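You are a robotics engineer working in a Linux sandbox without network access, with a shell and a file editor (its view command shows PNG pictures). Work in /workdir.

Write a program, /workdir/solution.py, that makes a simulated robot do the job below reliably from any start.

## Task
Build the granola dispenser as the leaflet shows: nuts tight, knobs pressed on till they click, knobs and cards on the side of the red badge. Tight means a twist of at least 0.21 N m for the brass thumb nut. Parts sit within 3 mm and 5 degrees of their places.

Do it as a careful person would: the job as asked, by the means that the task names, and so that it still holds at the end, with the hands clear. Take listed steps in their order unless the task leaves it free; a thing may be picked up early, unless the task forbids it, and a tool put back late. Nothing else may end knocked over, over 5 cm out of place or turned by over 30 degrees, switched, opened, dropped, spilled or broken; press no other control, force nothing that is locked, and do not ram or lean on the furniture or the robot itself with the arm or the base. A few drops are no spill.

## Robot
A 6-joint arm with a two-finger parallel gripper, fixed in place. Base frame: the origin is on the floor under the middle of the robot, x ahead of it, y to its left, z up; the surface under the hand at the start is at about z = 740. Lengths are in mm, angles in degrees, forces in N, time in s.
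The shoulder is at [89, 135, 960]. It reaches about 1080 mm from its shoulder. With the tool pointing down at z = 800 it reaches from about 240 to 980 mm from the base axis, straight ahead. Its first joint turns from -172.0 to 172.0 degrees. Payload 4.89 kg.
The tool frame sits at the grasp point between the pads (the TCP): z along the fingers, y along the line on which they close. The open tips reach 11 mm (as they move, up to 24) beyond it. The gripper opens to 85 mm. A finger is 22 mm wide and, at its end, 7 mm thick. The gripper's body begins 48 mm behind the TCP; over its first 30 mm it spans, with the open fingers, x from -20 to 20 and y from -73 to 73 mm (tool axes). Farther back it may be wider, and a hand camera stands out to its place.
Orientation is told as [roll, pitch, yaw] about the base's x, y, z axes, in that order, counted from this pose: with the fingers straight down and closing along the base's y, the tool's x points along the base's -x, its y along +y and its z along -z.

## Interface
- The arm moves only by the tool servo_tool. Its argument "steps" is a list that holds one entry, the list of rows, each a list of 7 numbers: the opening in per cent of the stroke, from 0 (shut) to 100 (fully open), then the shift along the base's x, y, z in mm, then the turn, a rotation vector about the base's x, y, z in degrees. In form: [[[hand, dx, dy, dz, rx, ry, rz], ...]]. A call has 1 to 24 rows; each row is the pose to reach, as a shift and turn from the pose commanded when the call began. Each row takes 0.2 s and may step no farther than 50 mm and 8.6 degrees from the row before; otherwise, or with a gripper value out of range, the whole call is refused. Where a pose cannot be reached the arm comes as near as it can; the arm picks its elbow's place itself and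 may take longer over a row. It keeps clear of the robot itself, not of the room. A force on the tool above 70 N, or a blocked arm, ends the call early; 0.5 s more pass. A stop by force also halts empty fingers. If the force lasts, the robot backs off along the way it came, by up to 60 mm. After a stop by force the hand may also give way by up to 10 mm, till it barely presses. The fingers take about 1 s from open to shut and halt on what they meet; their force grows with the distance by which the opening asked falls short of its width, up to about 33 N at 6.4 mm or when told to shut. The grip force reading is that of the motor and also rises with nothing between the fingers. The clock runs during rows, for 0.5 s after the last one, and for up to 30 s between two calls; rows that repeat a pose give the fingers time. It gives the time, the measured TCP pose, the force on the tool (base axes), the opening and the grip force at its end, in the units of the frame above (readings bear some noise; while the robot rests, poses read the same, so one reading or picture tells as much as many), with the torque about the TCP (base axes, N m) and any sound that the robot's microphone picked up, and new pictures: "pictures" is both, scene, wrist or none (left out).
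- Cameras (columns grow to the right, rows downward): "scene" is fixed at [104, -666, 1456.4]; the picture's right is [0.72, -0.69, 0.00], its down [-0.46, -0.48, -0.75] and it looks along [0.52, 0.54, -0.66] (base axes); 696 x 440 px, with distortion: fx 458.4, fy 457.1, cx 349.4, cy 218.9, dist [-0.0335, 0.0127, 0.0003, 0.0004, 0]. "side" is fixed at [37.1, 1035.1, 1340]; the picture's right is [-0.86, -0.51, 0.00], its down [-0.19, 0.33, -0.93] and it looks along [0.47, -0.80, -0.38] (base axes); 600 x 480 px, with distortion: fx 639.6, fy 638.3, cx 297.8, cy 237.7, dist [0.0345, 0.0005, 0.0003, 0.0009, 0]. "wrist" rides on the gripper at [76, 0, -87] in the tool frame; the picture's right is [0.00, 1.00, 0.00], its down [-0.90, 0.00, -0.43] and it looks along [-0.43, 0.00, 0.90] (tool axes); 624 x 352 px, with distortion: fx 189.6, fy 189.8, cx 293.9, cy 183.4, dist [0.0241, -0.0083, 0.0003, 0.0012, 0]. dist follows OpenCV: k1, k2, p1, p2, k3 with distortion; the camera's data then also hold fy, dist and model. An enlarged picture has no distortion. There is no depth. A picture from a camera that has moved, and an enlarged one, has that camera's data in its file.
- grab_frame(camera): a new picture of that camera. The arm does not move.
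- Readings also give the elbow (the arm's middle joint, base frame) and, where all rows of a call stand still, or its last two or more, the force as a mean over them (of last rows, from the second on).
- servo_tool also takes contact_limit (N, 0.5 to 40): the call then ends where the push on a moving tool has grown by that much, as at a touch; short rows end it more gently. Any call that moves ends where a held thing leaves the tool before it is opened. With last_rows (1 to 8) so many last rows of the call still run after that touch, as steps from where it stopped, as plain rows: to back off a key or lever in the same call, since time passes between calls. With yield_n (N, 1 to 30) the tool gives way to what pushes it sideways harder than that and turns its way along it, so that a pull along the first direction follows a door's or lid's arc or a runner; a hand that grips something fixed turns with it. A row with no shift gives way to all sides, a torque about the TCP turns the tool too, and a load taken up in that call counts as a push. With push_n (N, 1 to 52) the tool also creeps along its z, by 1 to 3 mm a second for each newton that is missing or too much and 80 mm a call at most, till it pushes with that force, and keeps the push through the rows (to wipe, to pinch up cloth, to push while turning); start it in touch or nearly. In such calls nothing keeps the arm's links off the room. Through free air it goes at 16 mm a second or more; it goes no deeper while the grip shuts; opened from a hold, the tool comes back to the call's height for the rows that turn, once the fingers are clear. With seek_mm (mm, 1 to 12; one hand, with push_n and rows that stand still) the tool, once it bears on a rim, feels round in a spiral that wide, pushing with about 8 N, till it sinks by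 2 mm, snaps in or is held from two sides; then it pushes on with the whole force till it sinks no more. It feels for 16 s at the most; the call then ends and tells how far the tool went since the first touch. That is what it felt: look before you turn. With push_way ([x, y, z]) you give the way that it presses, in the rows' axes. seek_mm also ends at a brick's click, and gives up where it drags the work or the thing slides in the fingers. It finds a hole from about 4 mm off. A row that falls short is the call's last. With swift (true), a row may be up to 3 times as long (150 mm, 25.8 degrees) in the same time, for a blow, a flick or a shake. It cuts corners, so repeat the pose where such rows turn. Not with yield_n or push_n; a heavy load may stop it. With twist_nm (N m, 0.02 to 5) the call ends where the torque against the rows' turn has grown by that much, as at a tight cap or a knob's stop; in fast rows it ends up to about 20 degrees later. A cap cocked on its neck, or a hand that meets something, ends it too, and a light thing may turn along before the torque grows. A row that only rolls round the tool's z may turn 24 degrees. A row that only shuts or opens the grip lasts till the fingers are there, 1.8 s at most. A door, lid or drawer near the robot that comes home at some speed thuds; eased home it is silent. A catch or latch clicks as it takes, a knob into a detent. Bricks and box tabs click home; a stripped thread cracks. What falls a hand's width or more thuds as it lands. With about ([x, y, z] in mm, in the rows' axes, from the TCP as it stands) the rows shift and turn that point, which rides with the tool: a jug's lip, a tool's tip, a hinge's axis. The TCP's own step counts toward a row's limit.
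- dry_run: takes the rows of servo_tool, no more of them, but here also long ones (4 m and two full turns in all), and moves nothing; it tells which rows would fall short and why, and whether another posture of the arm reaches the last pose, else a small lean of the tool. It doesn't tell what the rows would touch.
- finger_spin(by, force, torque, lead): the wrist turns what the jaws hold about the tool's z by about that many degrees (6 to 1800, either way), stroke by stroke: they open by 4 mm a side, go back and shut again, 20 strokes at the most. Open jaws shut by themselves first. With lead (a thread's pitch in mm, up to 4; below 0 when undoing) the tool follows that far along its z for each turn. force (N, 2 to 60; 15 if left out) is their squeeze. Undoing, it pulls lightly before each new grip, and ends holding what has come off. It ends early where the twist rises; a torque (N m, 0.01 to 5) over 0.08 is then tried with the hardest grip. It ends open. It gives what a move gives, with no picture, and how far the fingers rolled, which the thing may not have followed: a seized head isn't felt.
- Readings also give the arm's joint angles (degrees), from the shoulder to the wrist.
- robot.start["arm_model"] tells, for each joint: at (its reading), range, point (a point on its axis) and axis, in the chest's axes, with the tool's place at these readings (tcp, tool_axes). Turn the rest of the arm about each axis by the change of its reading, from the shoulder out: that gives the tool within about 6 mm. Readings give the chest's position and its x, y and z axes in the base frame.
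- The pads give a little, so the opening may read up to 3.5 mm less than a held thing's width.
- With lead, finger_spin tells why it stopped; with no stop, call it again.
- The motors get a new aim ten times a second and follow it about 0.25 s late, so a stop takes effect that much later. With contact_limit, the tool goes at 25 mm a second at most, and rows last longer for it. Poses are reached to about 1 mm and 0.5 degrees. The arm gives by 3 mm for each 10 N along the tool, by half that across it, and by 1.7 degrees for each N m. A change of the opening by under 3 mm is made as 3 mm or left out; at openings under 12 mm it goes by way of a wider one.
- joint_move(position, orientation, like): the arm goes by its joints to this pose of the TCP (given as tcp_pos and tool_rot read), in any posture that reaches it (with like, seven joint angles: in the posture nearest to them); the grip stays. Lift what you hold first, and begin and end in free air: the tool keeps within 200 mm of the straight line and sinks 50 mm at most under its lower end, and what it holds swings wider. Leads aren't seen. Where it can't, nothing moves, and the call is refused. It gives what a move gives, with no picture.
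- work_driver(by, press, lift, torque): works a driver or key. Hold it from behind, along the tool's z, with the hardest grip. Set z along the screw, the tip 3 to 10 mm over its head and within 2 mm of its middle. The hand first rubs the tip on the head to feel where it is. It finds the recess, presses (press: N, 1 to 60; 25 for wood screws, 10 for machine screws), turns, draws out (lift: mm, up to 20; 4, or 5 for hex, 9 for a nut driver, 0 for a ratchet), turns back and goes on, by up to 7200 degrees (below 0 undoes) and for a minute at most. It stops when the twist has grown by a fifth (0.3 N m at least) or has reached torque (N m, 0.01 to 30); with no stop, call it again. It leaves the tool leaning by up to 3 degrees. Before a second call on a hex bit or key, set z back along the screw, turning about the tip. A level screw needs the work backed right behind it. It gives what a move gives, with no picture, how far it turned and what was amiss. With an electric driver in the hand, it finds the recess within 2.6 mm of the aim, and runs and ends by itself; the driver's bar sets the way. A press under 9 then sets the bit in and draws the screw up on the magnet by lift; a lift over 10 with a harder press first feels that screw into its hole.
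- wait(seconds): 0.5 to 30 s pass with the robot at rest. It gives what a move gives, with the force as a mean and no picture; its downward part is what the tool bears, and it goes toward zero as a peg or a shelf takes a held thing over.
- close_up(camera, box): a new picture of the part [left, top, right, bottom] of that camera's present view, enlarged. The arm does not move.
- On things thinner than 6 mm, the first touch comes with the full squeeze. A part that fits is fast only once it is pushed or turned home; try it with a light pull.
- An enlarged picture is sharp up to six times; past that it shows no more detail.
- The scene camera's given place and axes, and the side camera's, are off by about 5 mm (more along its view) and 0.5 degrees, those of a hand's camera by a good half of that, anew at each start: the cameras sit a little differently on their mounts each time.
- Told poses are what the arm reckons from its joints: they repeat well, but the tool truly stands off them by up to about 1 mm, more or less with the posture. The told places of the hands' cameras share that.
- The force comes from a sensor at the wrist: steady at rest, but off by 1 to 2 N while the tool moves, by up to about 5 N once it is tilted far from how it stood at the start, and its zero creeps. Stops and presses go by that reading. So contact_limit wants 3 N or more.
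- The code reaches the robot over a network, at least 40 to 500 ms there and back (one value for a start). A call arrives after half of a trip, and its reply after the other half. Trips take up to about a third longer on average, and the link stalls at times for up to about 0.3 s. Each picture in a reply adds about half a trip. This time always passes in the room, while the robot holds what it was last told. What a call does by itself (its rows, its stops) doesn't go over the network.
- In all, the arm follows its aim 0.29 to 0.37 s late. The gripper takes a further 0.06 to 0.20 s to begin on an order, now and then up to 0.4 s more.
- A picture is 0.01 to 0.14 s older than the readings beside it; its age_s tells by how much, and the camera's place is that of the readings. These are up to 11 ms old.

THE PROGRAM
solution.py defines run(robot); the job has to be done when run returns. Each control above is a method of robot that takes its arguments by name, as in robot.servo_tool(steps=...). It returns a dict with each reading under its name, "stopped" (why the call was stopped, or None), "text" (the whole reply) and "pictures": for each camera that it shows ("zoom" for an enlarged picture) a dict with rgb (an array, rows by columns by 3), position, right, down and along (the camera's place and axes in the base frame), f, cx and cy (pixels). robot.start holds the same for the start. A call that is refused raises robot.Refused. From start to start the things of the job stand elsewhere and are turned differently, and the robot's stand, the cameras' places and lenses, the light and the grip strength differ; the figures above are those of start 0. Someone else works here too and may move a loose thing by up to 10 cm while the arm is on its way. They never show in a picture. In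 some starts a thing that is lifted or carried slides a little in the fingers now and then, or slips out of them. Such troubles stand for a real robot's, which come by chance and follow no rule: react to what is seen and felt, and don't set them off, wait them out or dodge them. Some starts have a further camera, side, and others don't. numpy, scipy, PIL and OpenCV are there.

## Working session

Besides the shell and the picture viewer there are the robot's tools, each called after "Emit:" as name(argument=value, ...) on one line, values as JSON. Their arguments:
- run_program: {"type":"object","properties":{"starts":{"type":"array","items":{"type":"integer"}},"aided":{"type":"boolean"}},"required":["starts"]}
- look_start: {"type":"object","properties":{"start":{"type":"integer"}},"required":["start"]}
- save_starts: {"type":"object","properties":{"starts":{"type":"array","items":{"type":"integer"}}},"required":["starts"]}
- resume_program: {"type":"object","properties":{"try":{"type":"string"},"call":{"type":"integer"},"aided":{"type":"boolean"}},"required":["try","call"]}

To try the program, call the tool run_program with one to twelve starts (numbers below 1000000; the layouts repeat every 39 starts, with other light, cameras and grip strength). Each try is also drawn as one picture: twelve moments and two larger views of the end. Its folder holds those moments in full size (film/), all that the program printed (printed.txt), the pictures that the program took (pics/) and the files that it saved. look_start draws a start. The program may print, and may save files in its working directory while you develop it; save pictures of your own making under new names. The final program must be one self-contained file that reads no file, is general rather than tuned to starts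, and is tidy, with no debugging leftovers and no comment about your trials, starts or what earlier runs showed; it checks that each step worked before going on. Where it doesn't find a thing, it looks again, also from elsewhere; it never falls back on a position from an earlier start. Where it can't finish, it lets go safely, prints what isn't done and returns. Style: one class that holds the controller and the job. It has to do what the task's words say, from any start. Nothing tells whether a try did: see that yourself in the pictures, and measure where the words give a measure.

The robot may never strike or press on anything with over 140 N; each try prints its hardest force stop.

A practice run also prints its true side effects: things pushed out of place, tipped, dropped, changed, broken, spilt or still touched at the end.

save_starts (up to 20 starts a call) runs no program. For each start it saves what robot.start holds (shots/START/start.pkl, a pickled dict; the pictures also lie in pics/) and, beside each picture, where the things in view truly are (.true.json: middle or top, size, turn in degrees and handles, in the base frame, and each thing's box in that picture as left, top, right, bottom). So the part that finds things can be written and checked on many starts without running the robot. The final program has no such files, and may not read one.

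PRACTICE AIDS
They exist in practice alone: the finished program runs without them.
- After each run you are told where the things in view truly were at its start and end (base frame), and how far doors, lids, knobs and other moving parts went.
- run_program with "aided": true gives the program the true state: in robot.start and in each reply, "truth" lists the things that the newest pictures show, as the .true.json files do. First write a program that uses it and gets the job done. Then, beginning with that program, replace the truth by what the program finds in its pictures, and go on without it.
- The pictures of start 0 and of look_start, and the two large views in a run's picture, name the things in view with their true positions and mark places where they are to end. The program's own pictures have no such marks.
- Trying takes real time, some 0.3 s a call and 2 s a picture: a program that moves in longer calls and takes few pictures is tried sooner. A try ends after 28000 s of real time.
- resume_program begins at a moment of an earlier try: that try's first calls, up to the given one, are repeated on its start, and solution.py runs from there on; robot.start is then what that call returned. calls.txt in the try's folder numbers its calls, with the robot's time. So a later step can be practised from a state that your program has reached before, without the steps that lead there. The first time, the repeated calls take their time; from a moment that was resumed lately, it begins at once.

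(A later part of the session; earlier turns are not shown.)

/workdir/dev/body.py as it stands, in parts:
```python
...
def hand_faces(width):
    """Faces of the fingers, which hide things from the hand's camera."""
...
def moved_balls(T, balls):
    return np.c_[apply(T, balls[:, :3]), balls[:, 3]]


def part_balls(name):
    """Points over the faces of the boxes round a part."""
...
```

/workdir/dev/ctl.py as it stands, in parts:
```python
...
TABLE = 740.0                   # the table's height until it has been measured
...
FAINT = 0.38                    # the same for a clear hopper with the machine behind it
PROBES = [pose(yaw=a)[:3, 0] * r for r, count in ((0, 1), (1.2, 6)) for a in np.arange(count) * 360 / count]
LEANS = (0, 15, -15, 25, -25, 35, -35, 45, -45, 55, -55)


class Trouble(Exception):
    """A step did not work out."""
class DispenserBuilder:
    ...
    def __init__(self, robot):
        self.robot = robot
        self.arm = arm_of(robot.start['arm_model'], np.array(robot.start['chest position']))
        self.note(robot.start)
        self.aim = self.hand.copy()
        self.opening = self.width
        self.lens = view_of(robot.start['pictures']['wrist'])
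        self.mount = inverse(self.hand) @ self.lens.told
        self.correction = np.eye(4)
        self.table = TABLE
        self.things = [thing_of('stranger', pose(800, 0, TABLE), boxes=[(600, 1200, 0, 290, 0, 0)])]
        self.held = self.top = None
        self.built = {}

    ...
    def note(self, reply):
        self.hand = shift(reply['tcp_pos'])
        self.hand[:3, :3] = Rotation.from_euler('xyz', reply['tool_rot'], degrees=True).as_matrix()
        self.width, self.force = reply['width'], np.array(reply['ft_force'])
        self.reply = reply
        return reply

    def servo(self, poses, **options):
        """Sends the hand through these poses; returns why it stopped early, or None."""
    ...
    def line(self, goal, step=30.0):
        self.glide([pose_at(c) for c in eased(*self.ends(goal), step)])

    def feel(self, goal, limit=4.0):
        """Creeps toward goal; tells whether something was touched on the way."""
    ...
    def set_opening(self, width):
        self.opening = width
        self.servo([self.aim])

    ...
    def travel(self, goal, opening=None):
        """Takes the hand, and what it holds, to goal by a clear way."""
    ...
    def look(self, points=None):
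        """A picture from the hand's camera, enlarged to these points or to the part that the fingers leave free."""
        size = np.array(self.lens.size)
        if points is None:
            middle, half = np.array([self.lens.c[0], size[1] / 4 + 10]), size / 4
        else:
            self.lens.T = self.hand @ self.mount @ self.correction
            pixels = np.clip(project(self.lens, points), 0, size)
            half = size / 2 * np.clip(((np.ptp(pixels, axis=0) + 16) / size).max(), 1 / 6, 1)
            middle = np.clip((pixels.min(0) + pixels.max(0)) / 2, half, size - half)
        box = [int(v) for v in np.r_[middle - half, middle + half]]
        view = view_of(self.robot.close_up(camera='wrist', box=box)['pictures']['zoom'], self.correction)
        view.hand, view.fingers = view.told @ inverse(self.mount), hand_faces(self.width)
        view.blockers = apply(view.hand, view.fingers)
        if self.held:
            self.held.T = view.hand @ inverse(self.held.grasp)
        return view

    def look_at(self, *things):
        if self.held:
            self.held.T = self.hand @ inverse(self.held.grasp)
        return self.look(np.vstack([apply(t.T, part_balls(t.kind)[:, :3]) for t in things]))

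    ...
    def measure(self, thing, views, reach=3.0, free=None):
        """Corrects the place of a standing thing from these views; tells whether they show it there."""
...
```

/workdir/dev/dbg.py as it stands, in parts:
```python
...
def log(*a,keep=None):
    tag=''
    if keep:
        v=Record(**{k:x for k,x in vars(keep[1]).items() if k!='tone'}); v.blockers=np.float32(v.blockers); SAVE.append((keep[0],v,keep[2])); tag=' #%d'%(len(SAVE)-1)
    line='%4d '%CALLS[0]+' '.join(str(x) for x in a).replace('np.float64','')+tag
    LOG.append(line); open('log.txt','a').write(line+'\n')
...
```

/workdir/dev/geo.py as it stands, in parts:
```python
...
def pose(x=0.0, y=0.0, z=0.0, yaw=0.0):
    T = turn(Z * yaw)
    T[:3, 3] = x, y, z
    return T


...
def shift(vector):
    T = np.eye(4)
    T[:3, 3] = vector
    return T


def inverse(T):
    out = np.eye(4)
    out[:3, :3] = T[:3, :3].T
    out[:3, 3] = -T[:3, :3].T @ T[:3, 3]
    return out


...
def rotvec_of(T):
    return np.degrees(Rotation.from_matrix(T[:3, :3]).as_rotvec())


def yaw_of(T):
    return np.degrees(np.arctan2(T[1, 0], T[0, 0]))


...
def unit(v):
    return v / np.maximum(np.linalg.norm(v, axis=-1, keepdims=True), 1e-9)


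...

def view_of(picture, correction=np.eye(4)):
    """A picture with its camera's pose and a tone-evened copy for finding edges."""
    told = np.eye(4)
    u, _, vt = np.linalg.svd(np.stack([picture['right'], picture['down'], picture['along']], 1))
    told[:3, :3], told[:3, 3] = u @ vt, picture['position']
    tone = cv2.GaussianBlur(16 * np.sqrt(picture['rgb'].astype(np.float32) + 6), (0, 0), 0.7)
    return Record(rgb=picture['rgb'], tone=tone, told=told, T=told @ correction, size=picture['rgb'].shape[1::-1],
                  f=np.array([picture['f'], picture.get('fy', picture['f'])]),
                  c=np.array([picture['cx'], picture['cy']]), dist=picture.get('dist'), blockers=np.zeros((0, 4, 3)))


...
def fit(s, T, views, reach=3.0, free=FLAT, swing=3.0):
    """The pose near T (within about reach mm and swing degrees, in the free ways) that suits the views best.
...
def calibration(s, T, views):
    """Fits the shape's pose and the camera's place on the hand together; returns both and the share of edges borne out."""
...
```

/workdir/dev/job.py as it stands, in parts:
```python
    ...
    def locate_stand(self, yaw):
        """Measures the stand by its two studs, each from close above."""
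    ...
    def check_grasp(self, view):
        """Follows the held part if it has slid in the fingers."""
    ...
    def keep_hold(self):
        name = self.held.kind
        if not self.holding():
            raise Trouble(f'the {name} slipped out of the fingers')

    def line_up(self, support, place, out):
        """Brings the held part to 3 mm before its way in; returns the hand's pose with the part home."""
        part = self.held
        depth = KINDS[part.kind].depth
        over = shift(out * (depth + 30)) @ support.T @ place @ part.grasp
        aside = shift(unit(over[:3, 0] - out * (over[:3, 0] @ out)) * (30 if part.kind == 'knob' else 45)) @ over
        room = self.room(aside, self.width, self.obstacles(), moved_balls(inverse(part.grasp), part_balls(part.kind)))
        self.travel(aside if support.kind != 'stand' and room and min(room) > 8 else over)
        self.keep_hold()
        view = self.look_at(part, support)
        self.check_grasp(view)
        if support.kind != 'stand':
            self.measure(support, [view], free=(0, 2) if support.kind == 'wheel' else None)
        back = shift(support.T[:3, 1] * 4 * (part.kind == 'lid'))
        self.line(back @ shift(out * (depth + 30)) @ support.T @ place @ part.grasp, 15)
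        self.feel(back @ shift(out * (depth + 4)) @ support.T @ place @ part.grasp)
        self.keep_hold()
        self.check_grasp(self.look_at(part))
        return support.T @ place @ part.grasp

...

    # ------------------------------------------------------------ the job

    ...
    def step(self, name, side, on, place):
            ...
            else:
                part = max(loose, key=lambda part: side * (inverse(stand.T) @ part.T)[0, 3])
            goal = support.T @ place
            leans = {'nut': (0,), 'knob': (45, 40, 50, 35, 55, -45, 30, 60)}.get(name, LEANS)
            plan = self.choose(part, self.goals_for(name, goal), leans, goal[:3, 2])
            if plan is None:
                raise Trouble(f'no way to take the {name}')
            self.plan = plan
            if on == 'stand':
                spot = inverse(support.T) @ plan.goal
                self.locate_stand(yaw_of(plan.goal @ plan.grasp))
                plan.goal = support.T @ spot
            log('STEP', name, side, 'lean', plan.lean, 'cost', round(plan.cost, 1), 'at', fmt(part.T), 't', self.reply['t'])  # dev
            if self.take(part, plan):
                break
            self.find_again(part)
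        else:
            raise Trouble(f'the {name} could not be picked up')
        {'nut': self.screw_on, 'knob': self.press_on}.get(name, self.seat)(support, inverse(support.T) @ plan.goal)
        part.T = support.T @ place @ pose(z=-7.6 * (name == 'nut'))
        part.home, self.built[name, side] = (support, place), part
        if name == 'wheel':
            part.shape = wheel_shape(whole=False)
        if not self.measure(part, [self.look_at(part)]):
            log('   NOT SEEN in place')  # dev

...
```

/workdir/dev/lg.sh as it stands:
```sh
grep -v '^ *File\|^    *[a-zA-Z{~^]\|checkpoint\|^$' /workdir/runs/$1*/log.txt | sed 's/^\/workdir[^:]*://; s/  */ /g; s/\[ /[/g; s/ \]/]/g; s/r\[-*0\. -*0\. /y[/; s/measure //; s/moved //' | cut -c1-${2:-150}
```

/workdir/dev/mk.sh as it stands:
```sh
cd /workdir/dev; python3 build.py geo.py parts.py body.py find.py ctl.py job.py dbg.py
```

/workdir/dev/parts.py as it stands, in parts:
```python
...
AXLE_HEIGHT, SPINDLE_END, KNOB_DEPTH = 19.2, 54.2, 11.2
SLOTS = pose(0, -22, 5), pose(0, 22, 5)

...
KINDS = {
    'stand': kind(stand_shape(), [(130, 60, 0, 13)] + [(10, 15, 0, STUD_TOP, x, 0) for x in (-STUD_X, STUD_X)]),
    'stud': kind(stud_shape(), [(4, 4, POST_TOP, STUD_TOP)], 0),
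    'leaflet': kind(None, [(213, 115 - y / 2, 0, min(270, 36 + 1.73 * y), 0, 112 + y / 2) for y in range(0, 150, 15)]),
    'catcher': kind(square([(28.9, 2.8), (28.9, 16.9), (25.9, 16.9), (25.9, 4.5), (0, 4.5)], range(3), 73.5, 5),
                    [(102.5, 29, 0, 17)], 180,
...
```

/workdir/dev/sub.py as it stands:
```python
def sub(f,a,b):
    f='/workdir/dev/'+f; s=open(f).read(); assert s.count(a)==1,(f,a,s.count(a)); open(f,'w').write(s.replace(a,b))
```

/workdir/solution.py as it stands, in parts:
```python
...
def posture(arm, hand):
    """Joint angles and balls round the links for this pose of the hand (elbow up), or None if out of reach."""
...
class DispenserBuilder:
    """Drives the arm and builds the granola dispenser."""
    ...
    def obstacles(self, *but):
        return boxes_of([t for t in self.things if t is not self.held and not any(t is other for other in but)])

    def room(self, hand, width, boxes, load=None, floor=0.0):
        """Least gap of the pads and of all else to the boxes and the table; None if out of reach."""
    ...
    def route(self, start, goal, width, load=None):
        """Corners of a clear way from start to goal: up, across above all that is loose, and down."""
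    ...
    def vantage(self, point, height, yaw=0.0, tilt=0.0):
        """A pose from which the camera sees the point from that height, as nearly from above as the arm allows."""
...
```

```bash
cd /workdir/dev; cat > t6.py <<'E'
import re,sys,glob,pickle,numpy as np
from geo import *
np.set_printoptions(precision=2,suppress=True)
nums=lambda s:[float(x) for x in re.findall(r'-?\d+\.\d*(?:e-?\d+)?',s)]
for d in sorted(glob.glob('/workdir/runs/%s*'%sys.argv[1])):
    try: tr={int(l.split()[0]):nums(l.split('->')[1])[:6] for l in open(d+'/trace.txt')}
    except: continue
    S=pickle.load(open(d+'/save.pkl','rb')); D=[]
    for l in open(d+'/log.txt'):
        m=re.match(r' *(\d+) .*#(\d+)',l)
        if m:
            c,i=int(m[1]),int(m[2]); c0=max(k for k in tr if k<=c); H=shift(tr[c0][:3]); H[:3,:3]=Rotation.from_euler('xyz',tr[c0][3:],degrees=True).as_matrix()
            E=inverse(H)@S[i][1].hand; D.append([*E[:3,3],*rotvec_of(E),tr[c0][5]])
    D=np.array(D); print(d[-8:],len(D),D.mean(0)[:6],D.std(0)[:6])
    for y in (-90,0):
        k=abs(D[:,6]-y)<20; print('   ',y,k.sum(),D[k].mean(0)[:6],D[k].std(0)[:6])
E
python3 t6.py 023; cat /workdir/shots/1/pics/000_wrist.json; ls /workdir/runs/023_start1/pics | head -5;  cat $(ls /workdir/runs/023_start1/pics/*zoom*.json | sed -n 40p)
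```

```text
3_start1 101 [ 0.22 -0.5  -0.2   0.02 -0.05  0.01] [0.3  0.63 0.27 0.05 0.04 0.03]
    -90 36 [ 0.29 -1.28 -0.18  0.06 -0.08  0.01] [0.27 0.15 0.3  0.06 0.03 0.03]
    0 52 [ 0.14 -0.01 -0.24 -0.01 -0.02  0.01] [0.23 0.15 0.24 0.03 0.04 0.03]
3_start5 139 [-0.19  0.4  -0.02  0.02  0.04 -0.05] [0.36 0.68 0.25 0.05 0.04 0.03]
    -90 42 [-0.21  1.32 -0.01  0.07  0.08 -0.06] [0.21 0.14 0.15 0.03 0.03 0.03]
    0 72 [-0.07 -0.08 -0.02  0.    0.02 -0.05] [0.21 0.22 0.31 0.04 0.03 0.03]
3_start6 35 [-0.09  0.52  0.04  0.04  0.04  0.03] [0.24 0.71 0.15 0.07 0.04 0.02]
    -90 18 [-0.04  1.2   0.05  0.1   0.07  0.02] [0.14 0.12 0.16 0.04 0.03 0.03]
    0 16 [-0.16 -0.21  0.04 -0.02  0.01  0.04] [0.3  0.21 0.13 0.03 0.02 0.02]
3_start7 89 [-0.35  0.35  0.09  0.02  0.09 -0.05] [0.39 0.52 0.28 0.04 0.08 0.04]
    -90 32 [-0.49  0.95  0.02  0.02  0.17 -0.05] [0.23 0.18 0.21 0.03 0.03 0.04]
    0 41 [-0.09 -0.05  0.14  0.03  0.04 -0.05] [0.18 0.22 0.29 0.04 0.03 0.04]
3_start8 93 [-0.52 -0.11 -0.06  0.04  0.03 -0.01] [0.46 0.26 0.19 0.06 0.05 0.04]
    -90 34 [-1.06 -0.34 -0.14  0.1   0.07  0.  ] [0.17 0.19 0.17 0.03 0.04 0.04]
    0 55 [-0.18  0.01 -0.01  0.01  0.   -0.01] [0.19 0.2  0.19 0.03 0.03 0.03]
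{"position": [427.3, 287.8, 1130.4], "right": [-0.001, 1.0, -0.0011], "down": [0.9028, 0.0014, 0.43], "along": [0.43, -0.0005, -0.9028], "f": 189.6, "cx": 293.9, "cy": 183.4, "fy": 189.8, "dist": [0.0241, -0.0083, 0.0003, 0.0012, 0], "model": "radial", "age_s": 0.048}000_scene.json
000_scene.png
000_side.json
000_side.png
000_wrist.json
{"position": [793.0, -23.2, 992.6], "right": [1.0, -0.0043, 0.0008], "down": [-0.0043, -0.9019, 0.432], "along": [-0.0011, -0.432, -0.9019], "f": 180.8, "cx": 290.5, "cy": 183.9, "age_s": 0.047}
```

```bash
cd /workdir/dev; cat > t7.py <<'E'
import re,sys,glob,pickle,json,numpy as np
from find import *
np.set_printoptions(precision=2,suppress=True,linewidth=150)
nums=lambda s:[float(x) for x in re.findall(r'-?\d+\.\d*(?:e-?\d+)?',s)]
def pic(p):
    j=json.load(open(p)); j['rgb']=cv2.imread(p[:-5]+'.png')[...,::-1].copy(); return j
def H(v):
    h=shift(v[:3]); h[:3,:3]=Rotation.from_euler('xyz',v[3:],degrees=True).as_matrix(); return h
for d in sorted(glob.glob('/workdir/runs/023*')):
    try: tr={int(l.split()[0]):nums(l.split('->')[1])[:6] for l in open(d+'/trace.txt')}
    except: continue
    l=[l for l in open(d+'/log.txt') if 'calibration' in l][0]; c=int(l.split()[0]); n=nums(l)
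    Z_=sorted(glob.glob(d+'/pics/*zoom*.json')); looks=[k for k in range(1,c+1) if k not in tr]
    Z_=Z_[:len(looks)][-7:]; hands=[H(tr[k-1]) for k in looks[-7:]]
    s=d.split('start')[1]; st=pickle.load(open(f'/workdir/shots/{s}/start.pkl','rb')); mount=inverse(H(list(st['tcp_pos'])+list(st['tool_rot'])))@view_of(st['pictures']['wrist']).told
    for mode in ('told','mixed','tcp'):
        views=[view_of(pic(p)) for p in Z_]
        for v,h in zip(views,hands):
            hand=v.told@inverse(mount)
            if mode=='mixed': hand[:3,3]=h[:3,3]
            if mode=='tcp': hand=h
            v.told=hand@mount
        T,corr,score=calibration(KINDS['bridge'].shape,pose(*n[:3],n[5]),views)
        for v in views: v.T=v.told@corr
        R=np.array([(inverse(T)@fit(KINDS['bridge'].shape,T,[v],1.0)[0])[:2,3] for v in views])
        print(s,mode,'%.3f'%score,'rms',R.std(0),T[:3,3],rotvec_of(T)[:2],corr[:3,3],rotvec_of(corr))
E
python3 t7.py
```

```text
1 told 0.798 rms [0.11 0.16] [ 656.53 -113.56  739.86] [-0.1  -0.07] [-1.54  2.15  3.39] [-0.3   0.46 -0.34]
1 mixed 0.821 rms [0.09 0.07] [ 657.12 -114.1   739.39] [-0.    0.06] [-1.72  2.6   4.51] [-0.28  0.31 -0.14]
1 tcp 0.815 rms [0.09 0.08] [ 657.03 -113.93  739.31] [-0.01 -0.01] [-1.71  2.1   4.42] [-0.39  0.34 -0.1 ]
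5 told 0.816 rms [0.16 0.07] [668.6  -18.46 740.25] [-0.01 -0.04] [-2.72 -0.94 -0.26] [-0.02 -0.26  0.16]
5 mixed 0.823 rms [0.06 0.04] [667.78 -17.87 739.78] [-0.02  0.03] [-2.06 -1.85 -0.23] [-0.02 -0.17 -0.2 ]
5 tcp 0.803 rms [0.12 0.12] [667.54 -17.9  740.13] [-0.04  0.05] [-1.83 -1.94 -0.71] [-0.01 -0.12 -0.46]
6 told 0.812 rms [0.12 0.16] [659.22 -30.18 740.19] [-0.1  -0.08] [-1.33  0.85 -1.25] [-0.03 -0.12  0.18]
6 mixed 0.827 rms [0.1  0.09] [658.49 -29.39 739.98] [0.04 0.09] [-0.75  0.42 -1.26] [ 0.05 -0.06  0.05]
6 tcp 0.821 rms [0.1  0.11] [658.2  -29.31 740.05] [0.13 0.14] [-0.39  0.16 -1.52] [ 0.03 -0.12 -0.05]
7 told 0.834 rms [0.13 0.13] [666.46 -49.67 739.76] [ 0.1  -0.12] [ 2.49  1.81 -3.62] [ 0.5  -0.63  0.01]
7 mixed 0.827 rms [0.14 0.14] [665.72 -49.28 739.35] [ 0.06 -0.13] [ 2.86  0.82 -3.8 ] [ 0.47 -0.71  0.19]
7 tcp 0.810 rms [0.12 0.23] [665.47 -49.6  739.64] [ 0.06 -0.15] [ 2.16 -0.09 -4.49] [ 0.3  -0.52  0.  ]
8 told 0.817 rms [0.24 0.07] [ 668.9  -101.48  740.14] [-0.03 -0.05] [ 1.1  -1.2   1.48] [0.09 0.28 0.09]
8 mixed 0.829 rms [0.19 0.05] [ 668.68 -102.15  739.62] [0.   0.07] [ 1.22 -1.95  1.69] [ 0.06  0.13 -0.01]
8 tcp 0.832 rms [0.14 0.11] [ 668.43 -102.06  739.83] [0.07 0.05] [ 1.05 -2.18  1.38] [ 0.03  0.22 -0.12]
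```

```bash
cd /workdir/dev; python3 - <<'E'
import pickle,glob
for s in range(20):
    st=pickle.load(open(f'/workdir/shots/{s}/start.pkl','rb')); print(s,st['tcp_pos'],st['tool_rot'],st['width'],st['chest position'],list(st['pictures']))
E
sh lg.sh 023_start6 170 | tail -18; tail -5 /workdir/runs/023_start6/trace.txt | cut -c1-330
```

```text
0 [513.7, 40.7, 1083.1] [0.0, 0.0, 0.0] 85.2 [-0.1, -0.1, 959.9] ['scene', 'wrist', 'side']
1 [504.4, 287.1, 1043.0] [0.0, 0.0, 0.0] 85.0 [-0.3, 0.0, 959.9] ['scene', 'wrist', 'side']
2 [440.1, -363.6, 1066.5] [0.0, 0.0, -0.1] 85.2 [0.0, -0.2, 960.0] ['scene', 'wrist', 'side']
3 [640.2, -69.2, 1049.9] [0.0, 0.1, 0.0] 85.2 [-0.0, -0.1, 959.9] ['scene', 'wrist', 'side']
4 [559.1, 44.6, 1027.0] [0.0, -0.1, 0.1] 85.3 [-0.1, 0.2, 959.9] ['scene', 'wrist', 'side']
5 [607.3, -125.2, 1070.7] [0.0, 0.0, -0.1] 85.1 [0.0, 0.0, 960.1] ['scene', 'wrist', 'side']
6 [410.8, 329.6, 1023.7] [0.0, 0.0, 0.0] 85.0 [-0.1, 0.2, 960.0] ['scene', 'wrist', 'side']
7 [319.0, 291.5, 1042.8] [0.3, 0.2, -0.2] 85.0 [0.1, -0.1, 959.9] ['scene', 'wrist', 'side']
8 [623.7, -26.2, 998.5] [0.0, 0.0, 0.0] 85.3 [0.1, 0.1, 960.1] ['scene', 'wrist', 'side']
9 [603.1, 150.3, 995.4] [0.0, 0.1, -0.1] 85.1 [0.0, 0.2, 960.1] ['scene', 'wrist', 'side']
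10 [391.3, 263.0, 1090.9] [0.0, 0.0, 0.0] 85.2 [0.1, -0.2, 960.0] ['scene', 'wrist', 'side']
11 [437.2, -204.8, 1009.2] [-0.1, 0.0, 0.0] 85.2 [0.1, -0.1, 960.2] ['scene', 'wrist', 'side']
12 [415.8, -179.5, 1021.9] [0.0, 0.2, -0.1] 85.1 [0.1, -0.1, 960.0] ['scene', 'wrist', 'side']
13 [564.1, 274.7, 1033.0] [0.0, 0.0, -0.1] 85.2 [0.0, 0.0, 960.2] ['scene', 'wrist', 'side']
14 [606.0, 5.1, 1046.5] [0.0, 0.1, 0.0] 85.3 [-0.0, 0.2, 959.9] ['scene', 'wrist', 'side']
15 [597.2, -71.5, 1017.0] [0.0, 0.1, 0.0] 85.2 [0.1, -0.1, 960.0] ['scene', 'wrist', 'side']
16 [364.1, 297.7, 1055.5] [0.0, 0.1, 0.0] 85.0 [-0.0, -0.2, 959.9] ['scene', 'wrist', 'side']
17 [404.7, -356.0, 1093.2] [0.0, 0.1, 0.1] 85.2 [0.1, 0.1, 960.1] ['scene', 'wrist', 'side']
18 [443.1, -252.3, 1008.9] [0.0, 0.0, 0.0] 85.3 [0.0, 0.0, 960.1] ['scene', 'wrist', 'side']
19 [485.6, 234.3, 1031.5] [0.0, 0.1, 0.0] 85.1 [0.1, -0.2, 960.1] ['scene', 'wrist', 'side']
 130 nut [-0.01 -0.15 0.] y[0.] 0.88 #25
 130 STEP nut 1 lean 0 cost 0.2 at [503.63 285.74 740.2] y[0.] t 387.4
 132 nut [0.55 -0.03 0.] y[0.] 0.73 #26
 135 nut [-0.55 0.02 0.] y[0.] 0.79 #27
 138 grip 27.3 39.8 [-0.1 0.3 0.]
 139 nut [0.06 -0.77 0.] y[0.] 0.81 #28
 139 grasp off plan [-0.17 0.61 0.15] r[-0.17 -0.02 0.04]
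 139 in hand [-0.08 -0.08 0.31] r[0. 2.42 -0.] 0.89 #29
 144 in hand [0.39 0.52 3.53] r[0. -4.02 0.] 0.35 #30
 144 in hand [0.18 -0. -7.72] r[-0. 0.14 0.] 0.83 #31
 144 in hand [-0.03 -0.02 0.04] r[-0. 0.03 0.] 0.82 #32
 144 stud [0.02 1.21 0.] y[0.] 0.67 #33
 147 in hand [-0.18 0.08 0.34] r[0. -0.07 -0.] 0.86 #34
 149 stop touch [0.2 -0.2 0.9]
 149 short [-0.01 0.27 0.24] [0.8 -0.4 1.4]
 150 spin [-1.31 1.27 1.54] 543.0 the grip shut on nothing [-0.07, -0.03, 0.02]
 151 Traceback (most recent call last):
<run_path>.Trouble: the nut did not come tight
146 servo_tool {'contact_limit': 4.0} 12x[  0.     0.01   0.06 -25.95  -0.03  -0.07  -0.05] -> [796.5, -166.0, 899.8] [0.1, -0.3, -14.8] F[-0.1, 0.5, -0.5] M[-0.1, -0.02, 0.03] w26.9  []
148 servo_tool {} 3x[ 0.    0.17 -0.13 -1.34  0.02  0.07 -0.  ] -> [796.7, -166.0, 898.8] [0.1, -0.3, -14.8] F[-0.6, 0.2, -0.5] M[-0.05, -0.09, 0.01] w26.9  []
149 servo_tool {'contact_limit': 4.0} 3x[ 0.   -0.1   0.03 -7.96 -0.05  0.06 -0.05] -> [796.3, -165.6, 893.4] [0.1, -0.3, -14.8] F[0.2, -0.2, 0.9] M[0.02, 0.06, 0.03] w27.3 stopped in row 3: the force on the tool changed by as much as was asked; the commanded pose now lies on the row's line, as far along as the tool got []
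150 finger_spin {'by': 1800, 'force': 20, 'torque': 0.3, 'lead': 1.25}  -> [795.0, -164.6, 894.7] [-0.5, -1.0, -41.2] F[-0.1, 0.3, -0.3] M[-0.07, -0.03, 0.02] w0.0 the grip shut on nothing []
151 servo_tool {} 6x[ 0.  0.  0. 70. -0.  0.  0.] -> [795.0, -164.6, 964.8] [-0.5, -1.0, -41.2] F[0.2, 0.0, -0.4] M[0.01, 0.04, -0.01] w0.0  []
```

```bash
cd /workdir/dev; cat > t8.py <<'E'
import sys,time; sys.path.insert(0,'/workdir')
from solution import *
for s in range(20):
    st=pickle.load(open(f'/workdir/shots/{s}/start.pkl','rb'))
    j=DispenserBuilder(Record(start=st)); p=posture(j.arm,j.hand)
    h=j.vantage(np.array([340,600,740.]),450)
    print(s,np.array(st['joint angles']),p and p.joints, j.room(j.hand,85,j.obstacles()), h is not None and j.route(j.aim,h,85) is not None)
print(j.arm)
E
python3 t8.py
```

```text
0 [-12.   -7.1   0.  105.4  98.3  90.  -12. ] [-11.97  -7.07 105.38  98.3   90.   -11.97] (np.float64(41.65589798373071), np.float64(52.15589798373071)) True
1 [ 18.2   4.4   0.  100.2 104.6  90.   18.2] [ 18.18   4.42 100.16 104.58  90.    18.18] (np.float64(1.5558979837308016), np.float64(12.055897983730802)) True
2 [-58.5   3.3   0.   97.9 101.2  90.  -58.4] [-58.47   3.22  97.94 101.15  90.   -58.37] (np.float64(25.0558979837308), np.float64(4.65093949544783)) False
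3 [-20.   11.7   0.   90.7 102.3  90.  -20.1] [-20.03  11.7   90.67 102.28  90.03 -20.03] (np.float64(8.43671604052247), np.float64(18.9471605951569)) True
4 [-10.4   1.1   0.  106.1 107.3  90.  -10.5] [-10.43   1.09 106.12 107.3   89.98 -10.53] (np.float64(-14.463283959477621), np.float64(-3.952839404843189)) True
5 [-26.7   8.    0.   92.  100.   90.  -26.7] [-26.69   8.    92.02 100.02  90.   -26.59] (np.float64(29.255897983730847), np.float64(23.91050507172322)) True
6 [ 27.1  -1.5   0.  109.2 107.7  90.   27.1] [ 27.02  -1.5  109.2  107.69  90.    27.02] (np.float64(-17.74410201626904), np.float64(-7.244102016269153)) True
7 [ 28.1 -16.    0.  118.3 102.3  89.7  28.2] [ 27.97 -16.04 118.33 102.25  89.64  28.17] (np.float64(1.0585388808658536), np.float64(11.579126389154453)) True
8 [-16.4  11.    0.   99.4 110.4  90.  -16.4] [-16.41  10.94  99.49 110.43  90.   -16.41] (np.float64(-42.944102016269085), np.float64(-32.444102016269085)) True
9 [  1.7  11.    0.   99.8 110.8  90.    1.8] [  1.69  11.05  99.8  110.76  90.     1.79] (np.float64(-46.063283959477644), np.float64(-35.5528394048431)) True
10 [ 20.  -12.    0.  108.3  96.3  90.   20. ] [ 20.   -11.99 108.26  96.27  90.    20.  ] (np.float64(49.45589798373089), np.float64(59.95589798373089)) True
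11 [-46.6  -8.4   0.  117.6 109.2  90.1 -46.7] [-46.63  -8.45 117.73 109.36  90.07 -46.63] (np.float64(-32.33047910156472), np.float64(-21.830506517125514)) True
12 [-46.3 -13.7   0.  119.8 106.   90.1 -46.3] [-46.29 -13.69 119.79 105.97  90.14 -46.19] (np.float64(-19.582432506622013), np.float64(-9.061598260290339)) True
13 [ 15.1  10.8   0.   94.3 105.1  90.   15.2] [ 15.1   10.84  94.31 105.16  90.    15.2 ] (np.float64(-8.444102016269085), np.float64(2.0558979837308016)) True
14 [-13.7   6.6   0.   97.2 103.8  90.  -13.7] [-13.69   6.61  97.16 103.67  90.02 -13.69] (np.float64(5.0367160405223785), np.float64(15.54716059515681)) True
15 [-21.9   7.2   0.  101.  108.1  90.  -21.9] [-21.86   7.17 101.04 108.12  90.04 -21.86] (np.float64(-24.46328395947762), np.float64(-13.95283940484319)) True
16 [ 26.  -10.8   0.  112.5 101.6  90.   26. ] [ 26.03 -10.78 112.5  101.63  89.96  26.03] (np.float64(14.036716040522379), np.float64(24.54716059515681)) True
17 [-61.6  -1.6   0.   98.9  97.3  90.1 -61.7] [-61.57  -1.54  98.82  97.23  90.09 -61.67] (np.float64(51.736716040522424), np.float64(5.608962429611907)) False
18 [-50.3  -4.1   0.  113.9 109.9  90.  -50.4] [-50.35  -4.05 113.9  109.84  90.   -50.35] (np.float64(-32.54410201626911), np.float64(-22.044102016269107)) True
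19 [ 12.8  -1.1   0.  107.6 106.4  90.   12.8] [ 12.84  -1.15 107.64 106.39  89.98  12.84] (np.float64(-9.963283959477621), np.float64(0.5471605951568108)) True
namespace(root=array([ 60.1,  -0.2, 960.1]), upper=np.float64(424.98471805434565), fore=np.float64(392.0019118172355), aside=np.float64(134.00131000000002), fore_aside=np.float64(6.985270000000004), wrist=np.float64(100.04899999999998), hand=np.float64(242.05213), limits=array([[-170.,  170.],
       [ -95.,  112.],
       [   2.,  164.],
       [ -66.,  273.],
       [-170.,  170.],
       [-175.,  175.]]))
```

```bash
cd /workdir/dev; cat > e1.py <<'E'
from sub import sub
sub('ctl.py',"pose(800, 0, TABLE), boxes","pose(860, 0, TABLE), boxes")
sub('ctl.py',"""        view = view_of(self.robot.close_up(camera='wrist', box=box)['pictures']['zoom'], self.correction)
        view.hand, view.fingers = view.told @ inverse(self.mount), hand_faces(self.width)
""","""        view = view_of(self.robot.close_up(camera='wrist', box=box)['pictures']['zoom'])
        view.hand, view.fingers = view.T @ inverse(self.mount), hand_faces(self.width)
        view.hand[:3, 3] = self.hand[:3, 3]
        view.told = view.hand @ self.mount
        view.T = view.told @ self.correction
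""")
sub('geo.py',"def view_of(picture, correction=np.eye(4)):","def view_of(picture):")
sub('geo.py',"T=told @ correction, size","T=told, size")
sub('ctl.py',"""PROBES = [pose(yaw=a)[:3, 0] * r for r, count in ((0, 1), (1.2, 6)) for a in np.arange(count) * 360 / count]
""","""PROBES = [pose(yaw=a)[:3, 0] * r for r, count in ((0, 1), (1.2, 6)) for a in np.arange(count) * 360 / count]
SLIT_PROBES = [Y * y for y in (0, 0.8, -0.8, 1.6, -1.6, 2.4, -2.4)]
""")
s=open('job.py').read()
a=s.index("    def line_up("); b=s.index("    # ------------------------------------------------------------ the job")
s=s[:a]+'''    def line_up(self, support, place):
        """Brings the held part to 4 mm before its way in; returns its pose when home."""
        part, out = self.held, (support.T @ place)[:3, 2]
        depth, measured = KINDS[part.kind].depth, support.kind in ('stand', 'wheel')
        over = shift(out * (depth + 30)) @ support.T @ place @ part.grasp
        aside = shift(unit(over[:3, 0] * (1, 1, 0)) * 45) @ over
        room = self.room(aside, self.width, self.obstacles(), moved_balls(inverse(part.grasp), part_balls(part.kind)))
        self.travel(aside if not measured and room and min(room) > 8 else over)
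        self.keep_hold()
        view = self.look_at(part, support)
        self.check_grasp(view)
        if not measured:
            self.measure(support, [view])
        back = shift(support.T[:3, 1] * 4 * (part.kind == 'lid'))
        self.line(back @ shift(out * (depth + 30)) @ support.T @ place @ part.grasp, 15)
        self.feel(back @ shift(out * (depth + 4)) @ support.T @ place @ part.grasp)
        self.keep_hold()
        self.check_grasp(self.look_at(part))
        return support.T @ place

    def offset_from(self, home):
        """Where the held part is, in the frame of its pose when home."""
        return (inverse(home) @ self.hand @ inverse(self.held.grasp))[:3, 3]

    def lower(self, home):
        """Feels the held part's way in, following slopes and trying round where it meets a rim; tells whether it is in."""
        part, out = self.held, home[:3, 2]
        depth = KINDS[part.kind].depth
        past = {'card': -0.5, 'knob': 7}.get(part.kind, 2.5)
        enough = {'card': 12, 'knob': 7}.get(part.kind, np.clip(0.4 * depth, 1.3, 3.5))
        clear = depth + 3
        for probe in SLIT_PROBES if part.kind == 'card' else PROBES:
            self.line(home @ shift(probe + Z * clear) @ part.grasp, 3)
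            free = self.force
            for _ in range(4):
                self.feel(home @ shift(probe - Z * past) @ part.grasp)
                log('   short', self.offset_from(home), (self.force - free) @ home[:3, :3])  # dev
                if self.offset_from(home)[2] < enough:
                    return True
                push = (self.force - free) @ home[:3, :3] * (1, 1, 0)
                if np.linalg.norm(push) < 1.2:
                    break
                probe = probe + 0.5 * unit(push)
                self.servo([shift(home[:3, :3] @ unit(push) * 0.5) @ self.aim])
            clear = min(clear, self.offset_from(home)[2] + 3 + 3 * (part.kind == 'knob'))
            self.feel(shift(out * 3) @ self.aim, 10)
        return False

    def bring_home(self, support, place):
        for _ in range(3):
            home = self.line_up(support, place)
            if self.lower(home):
                return home
            self.feel(home @ pose(z=KINDS[self.held.kind].depth + 10) @ self.held.grasp, 10)
        raise Trouble(f'the {self.held.kind} does not go in')

    def let_go(self, out=Z):
        part, self.held = self.held, None
        part.T, part.shape = self.hand @ inverse(part.grasp), KINDS[part.kind].shape
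        self.set_opening(self.plan.way.opening)
        self.feel(shift(out * 25) @ self.aim, 6)
        self.line(shift(Z * 45) @ self.aim)

    def seat(self, support, place):
        """Lowers the held part into its place and lets go."""
        self.bring_home(support, place)
        self.let_go()

    def screw_on(self, support, place):
        """Sets the held nut on its stud and turns it tight."""
        home, turned = self.bring_home(support, place), 0
        self.held = None
        for by in (240, 1000, 1000, 1000, 1000):
            reply = self.note(self.robot.finger_spin(by=by, force=20, torque=0.3, lead=PITCH))
            self.aim, self.opening = self.hand.copy(), max(self.width, 36)
            log('   spin', self.hand[:3, 3] - (home @ self.plan.grasp)[:3, 3], reply['fingers rolled'], reply['stopped'], reply['moment'])  # dev
            turned += reply['fingers rolled']
            if 'torque' in (reply['stopped'] or ''):
                break
            self.feel(home @ pose(z=-min(NUT_TRAVEL, PITCH * turned / 360)) @ self.plan.grasp, 10)
        tight = 'torque' in (reply['stopped'] or '') and turned > 1500
        self.line(shift(Z * 70) @ self.aim)
        if not tight:
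            raise Trouble('the nut did not come tight')

    def press_on(self, support, place):
        """Presses the held knob on its spindle till it clicks."""
        home = self.bring_home(support, place)
        for limit in (4, 6, 8, 10):
            if 'heard' in self.reply['text']:
                break
            self.feel(home @ pose(z=-7) @ self.held.grasp, limit)
            log('   short', self.offset_from(home), self.force)  # dev
        else:
            raise Trouble('the knob did not click')
        self.feel(home @ self.held.grasp, 5)
        log('   back', self.offset_from(home), self.force)  # dev
        self.let_go(self.hand[:3, 2])

'''+s[b:]
open('job.py','w').write(s)
sub('parts.py',"SLOTS = pose","PITCH, NUT_TRAVEL = 1.25, 7.6\nSLOTS = pose")
sub('job.py',"pose(z=-7.6 * (name == 'nut'))","pose(z=-NUT_TRAVEL * (name == 'nut'))")
sub('job.py',"""            if on == 'stand':
                spot = inverse(support.T) @ plan.goal
                self.locate_stand(yaw_of(plan.goal @ plan.grasp))
                plan.goal = support.T @ spot
""","""            spot = inverse(support.T) @ plan.goal
            if on == 'stand':
                self.locate_stand(yaw_of(plan.goal @ plan.grasp))
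            if on == 'wheel':
                self.travel(plan.goal @ pose(z=KNOB_DEPTH + 4) @ plan.grasp, plan.way.opening)
                self.measure(support, [self.look_at(support)], 2.5, (0, 2))
                self.line(shift(Z * 40) @ self.aim @ pose(z=25))
""")
sub('job.py',"(support, inverse(support.T) @ plan.goal)","(support, spot)")
E
python3 e1.py && sh mk.sh
```

```text
(no output)
```

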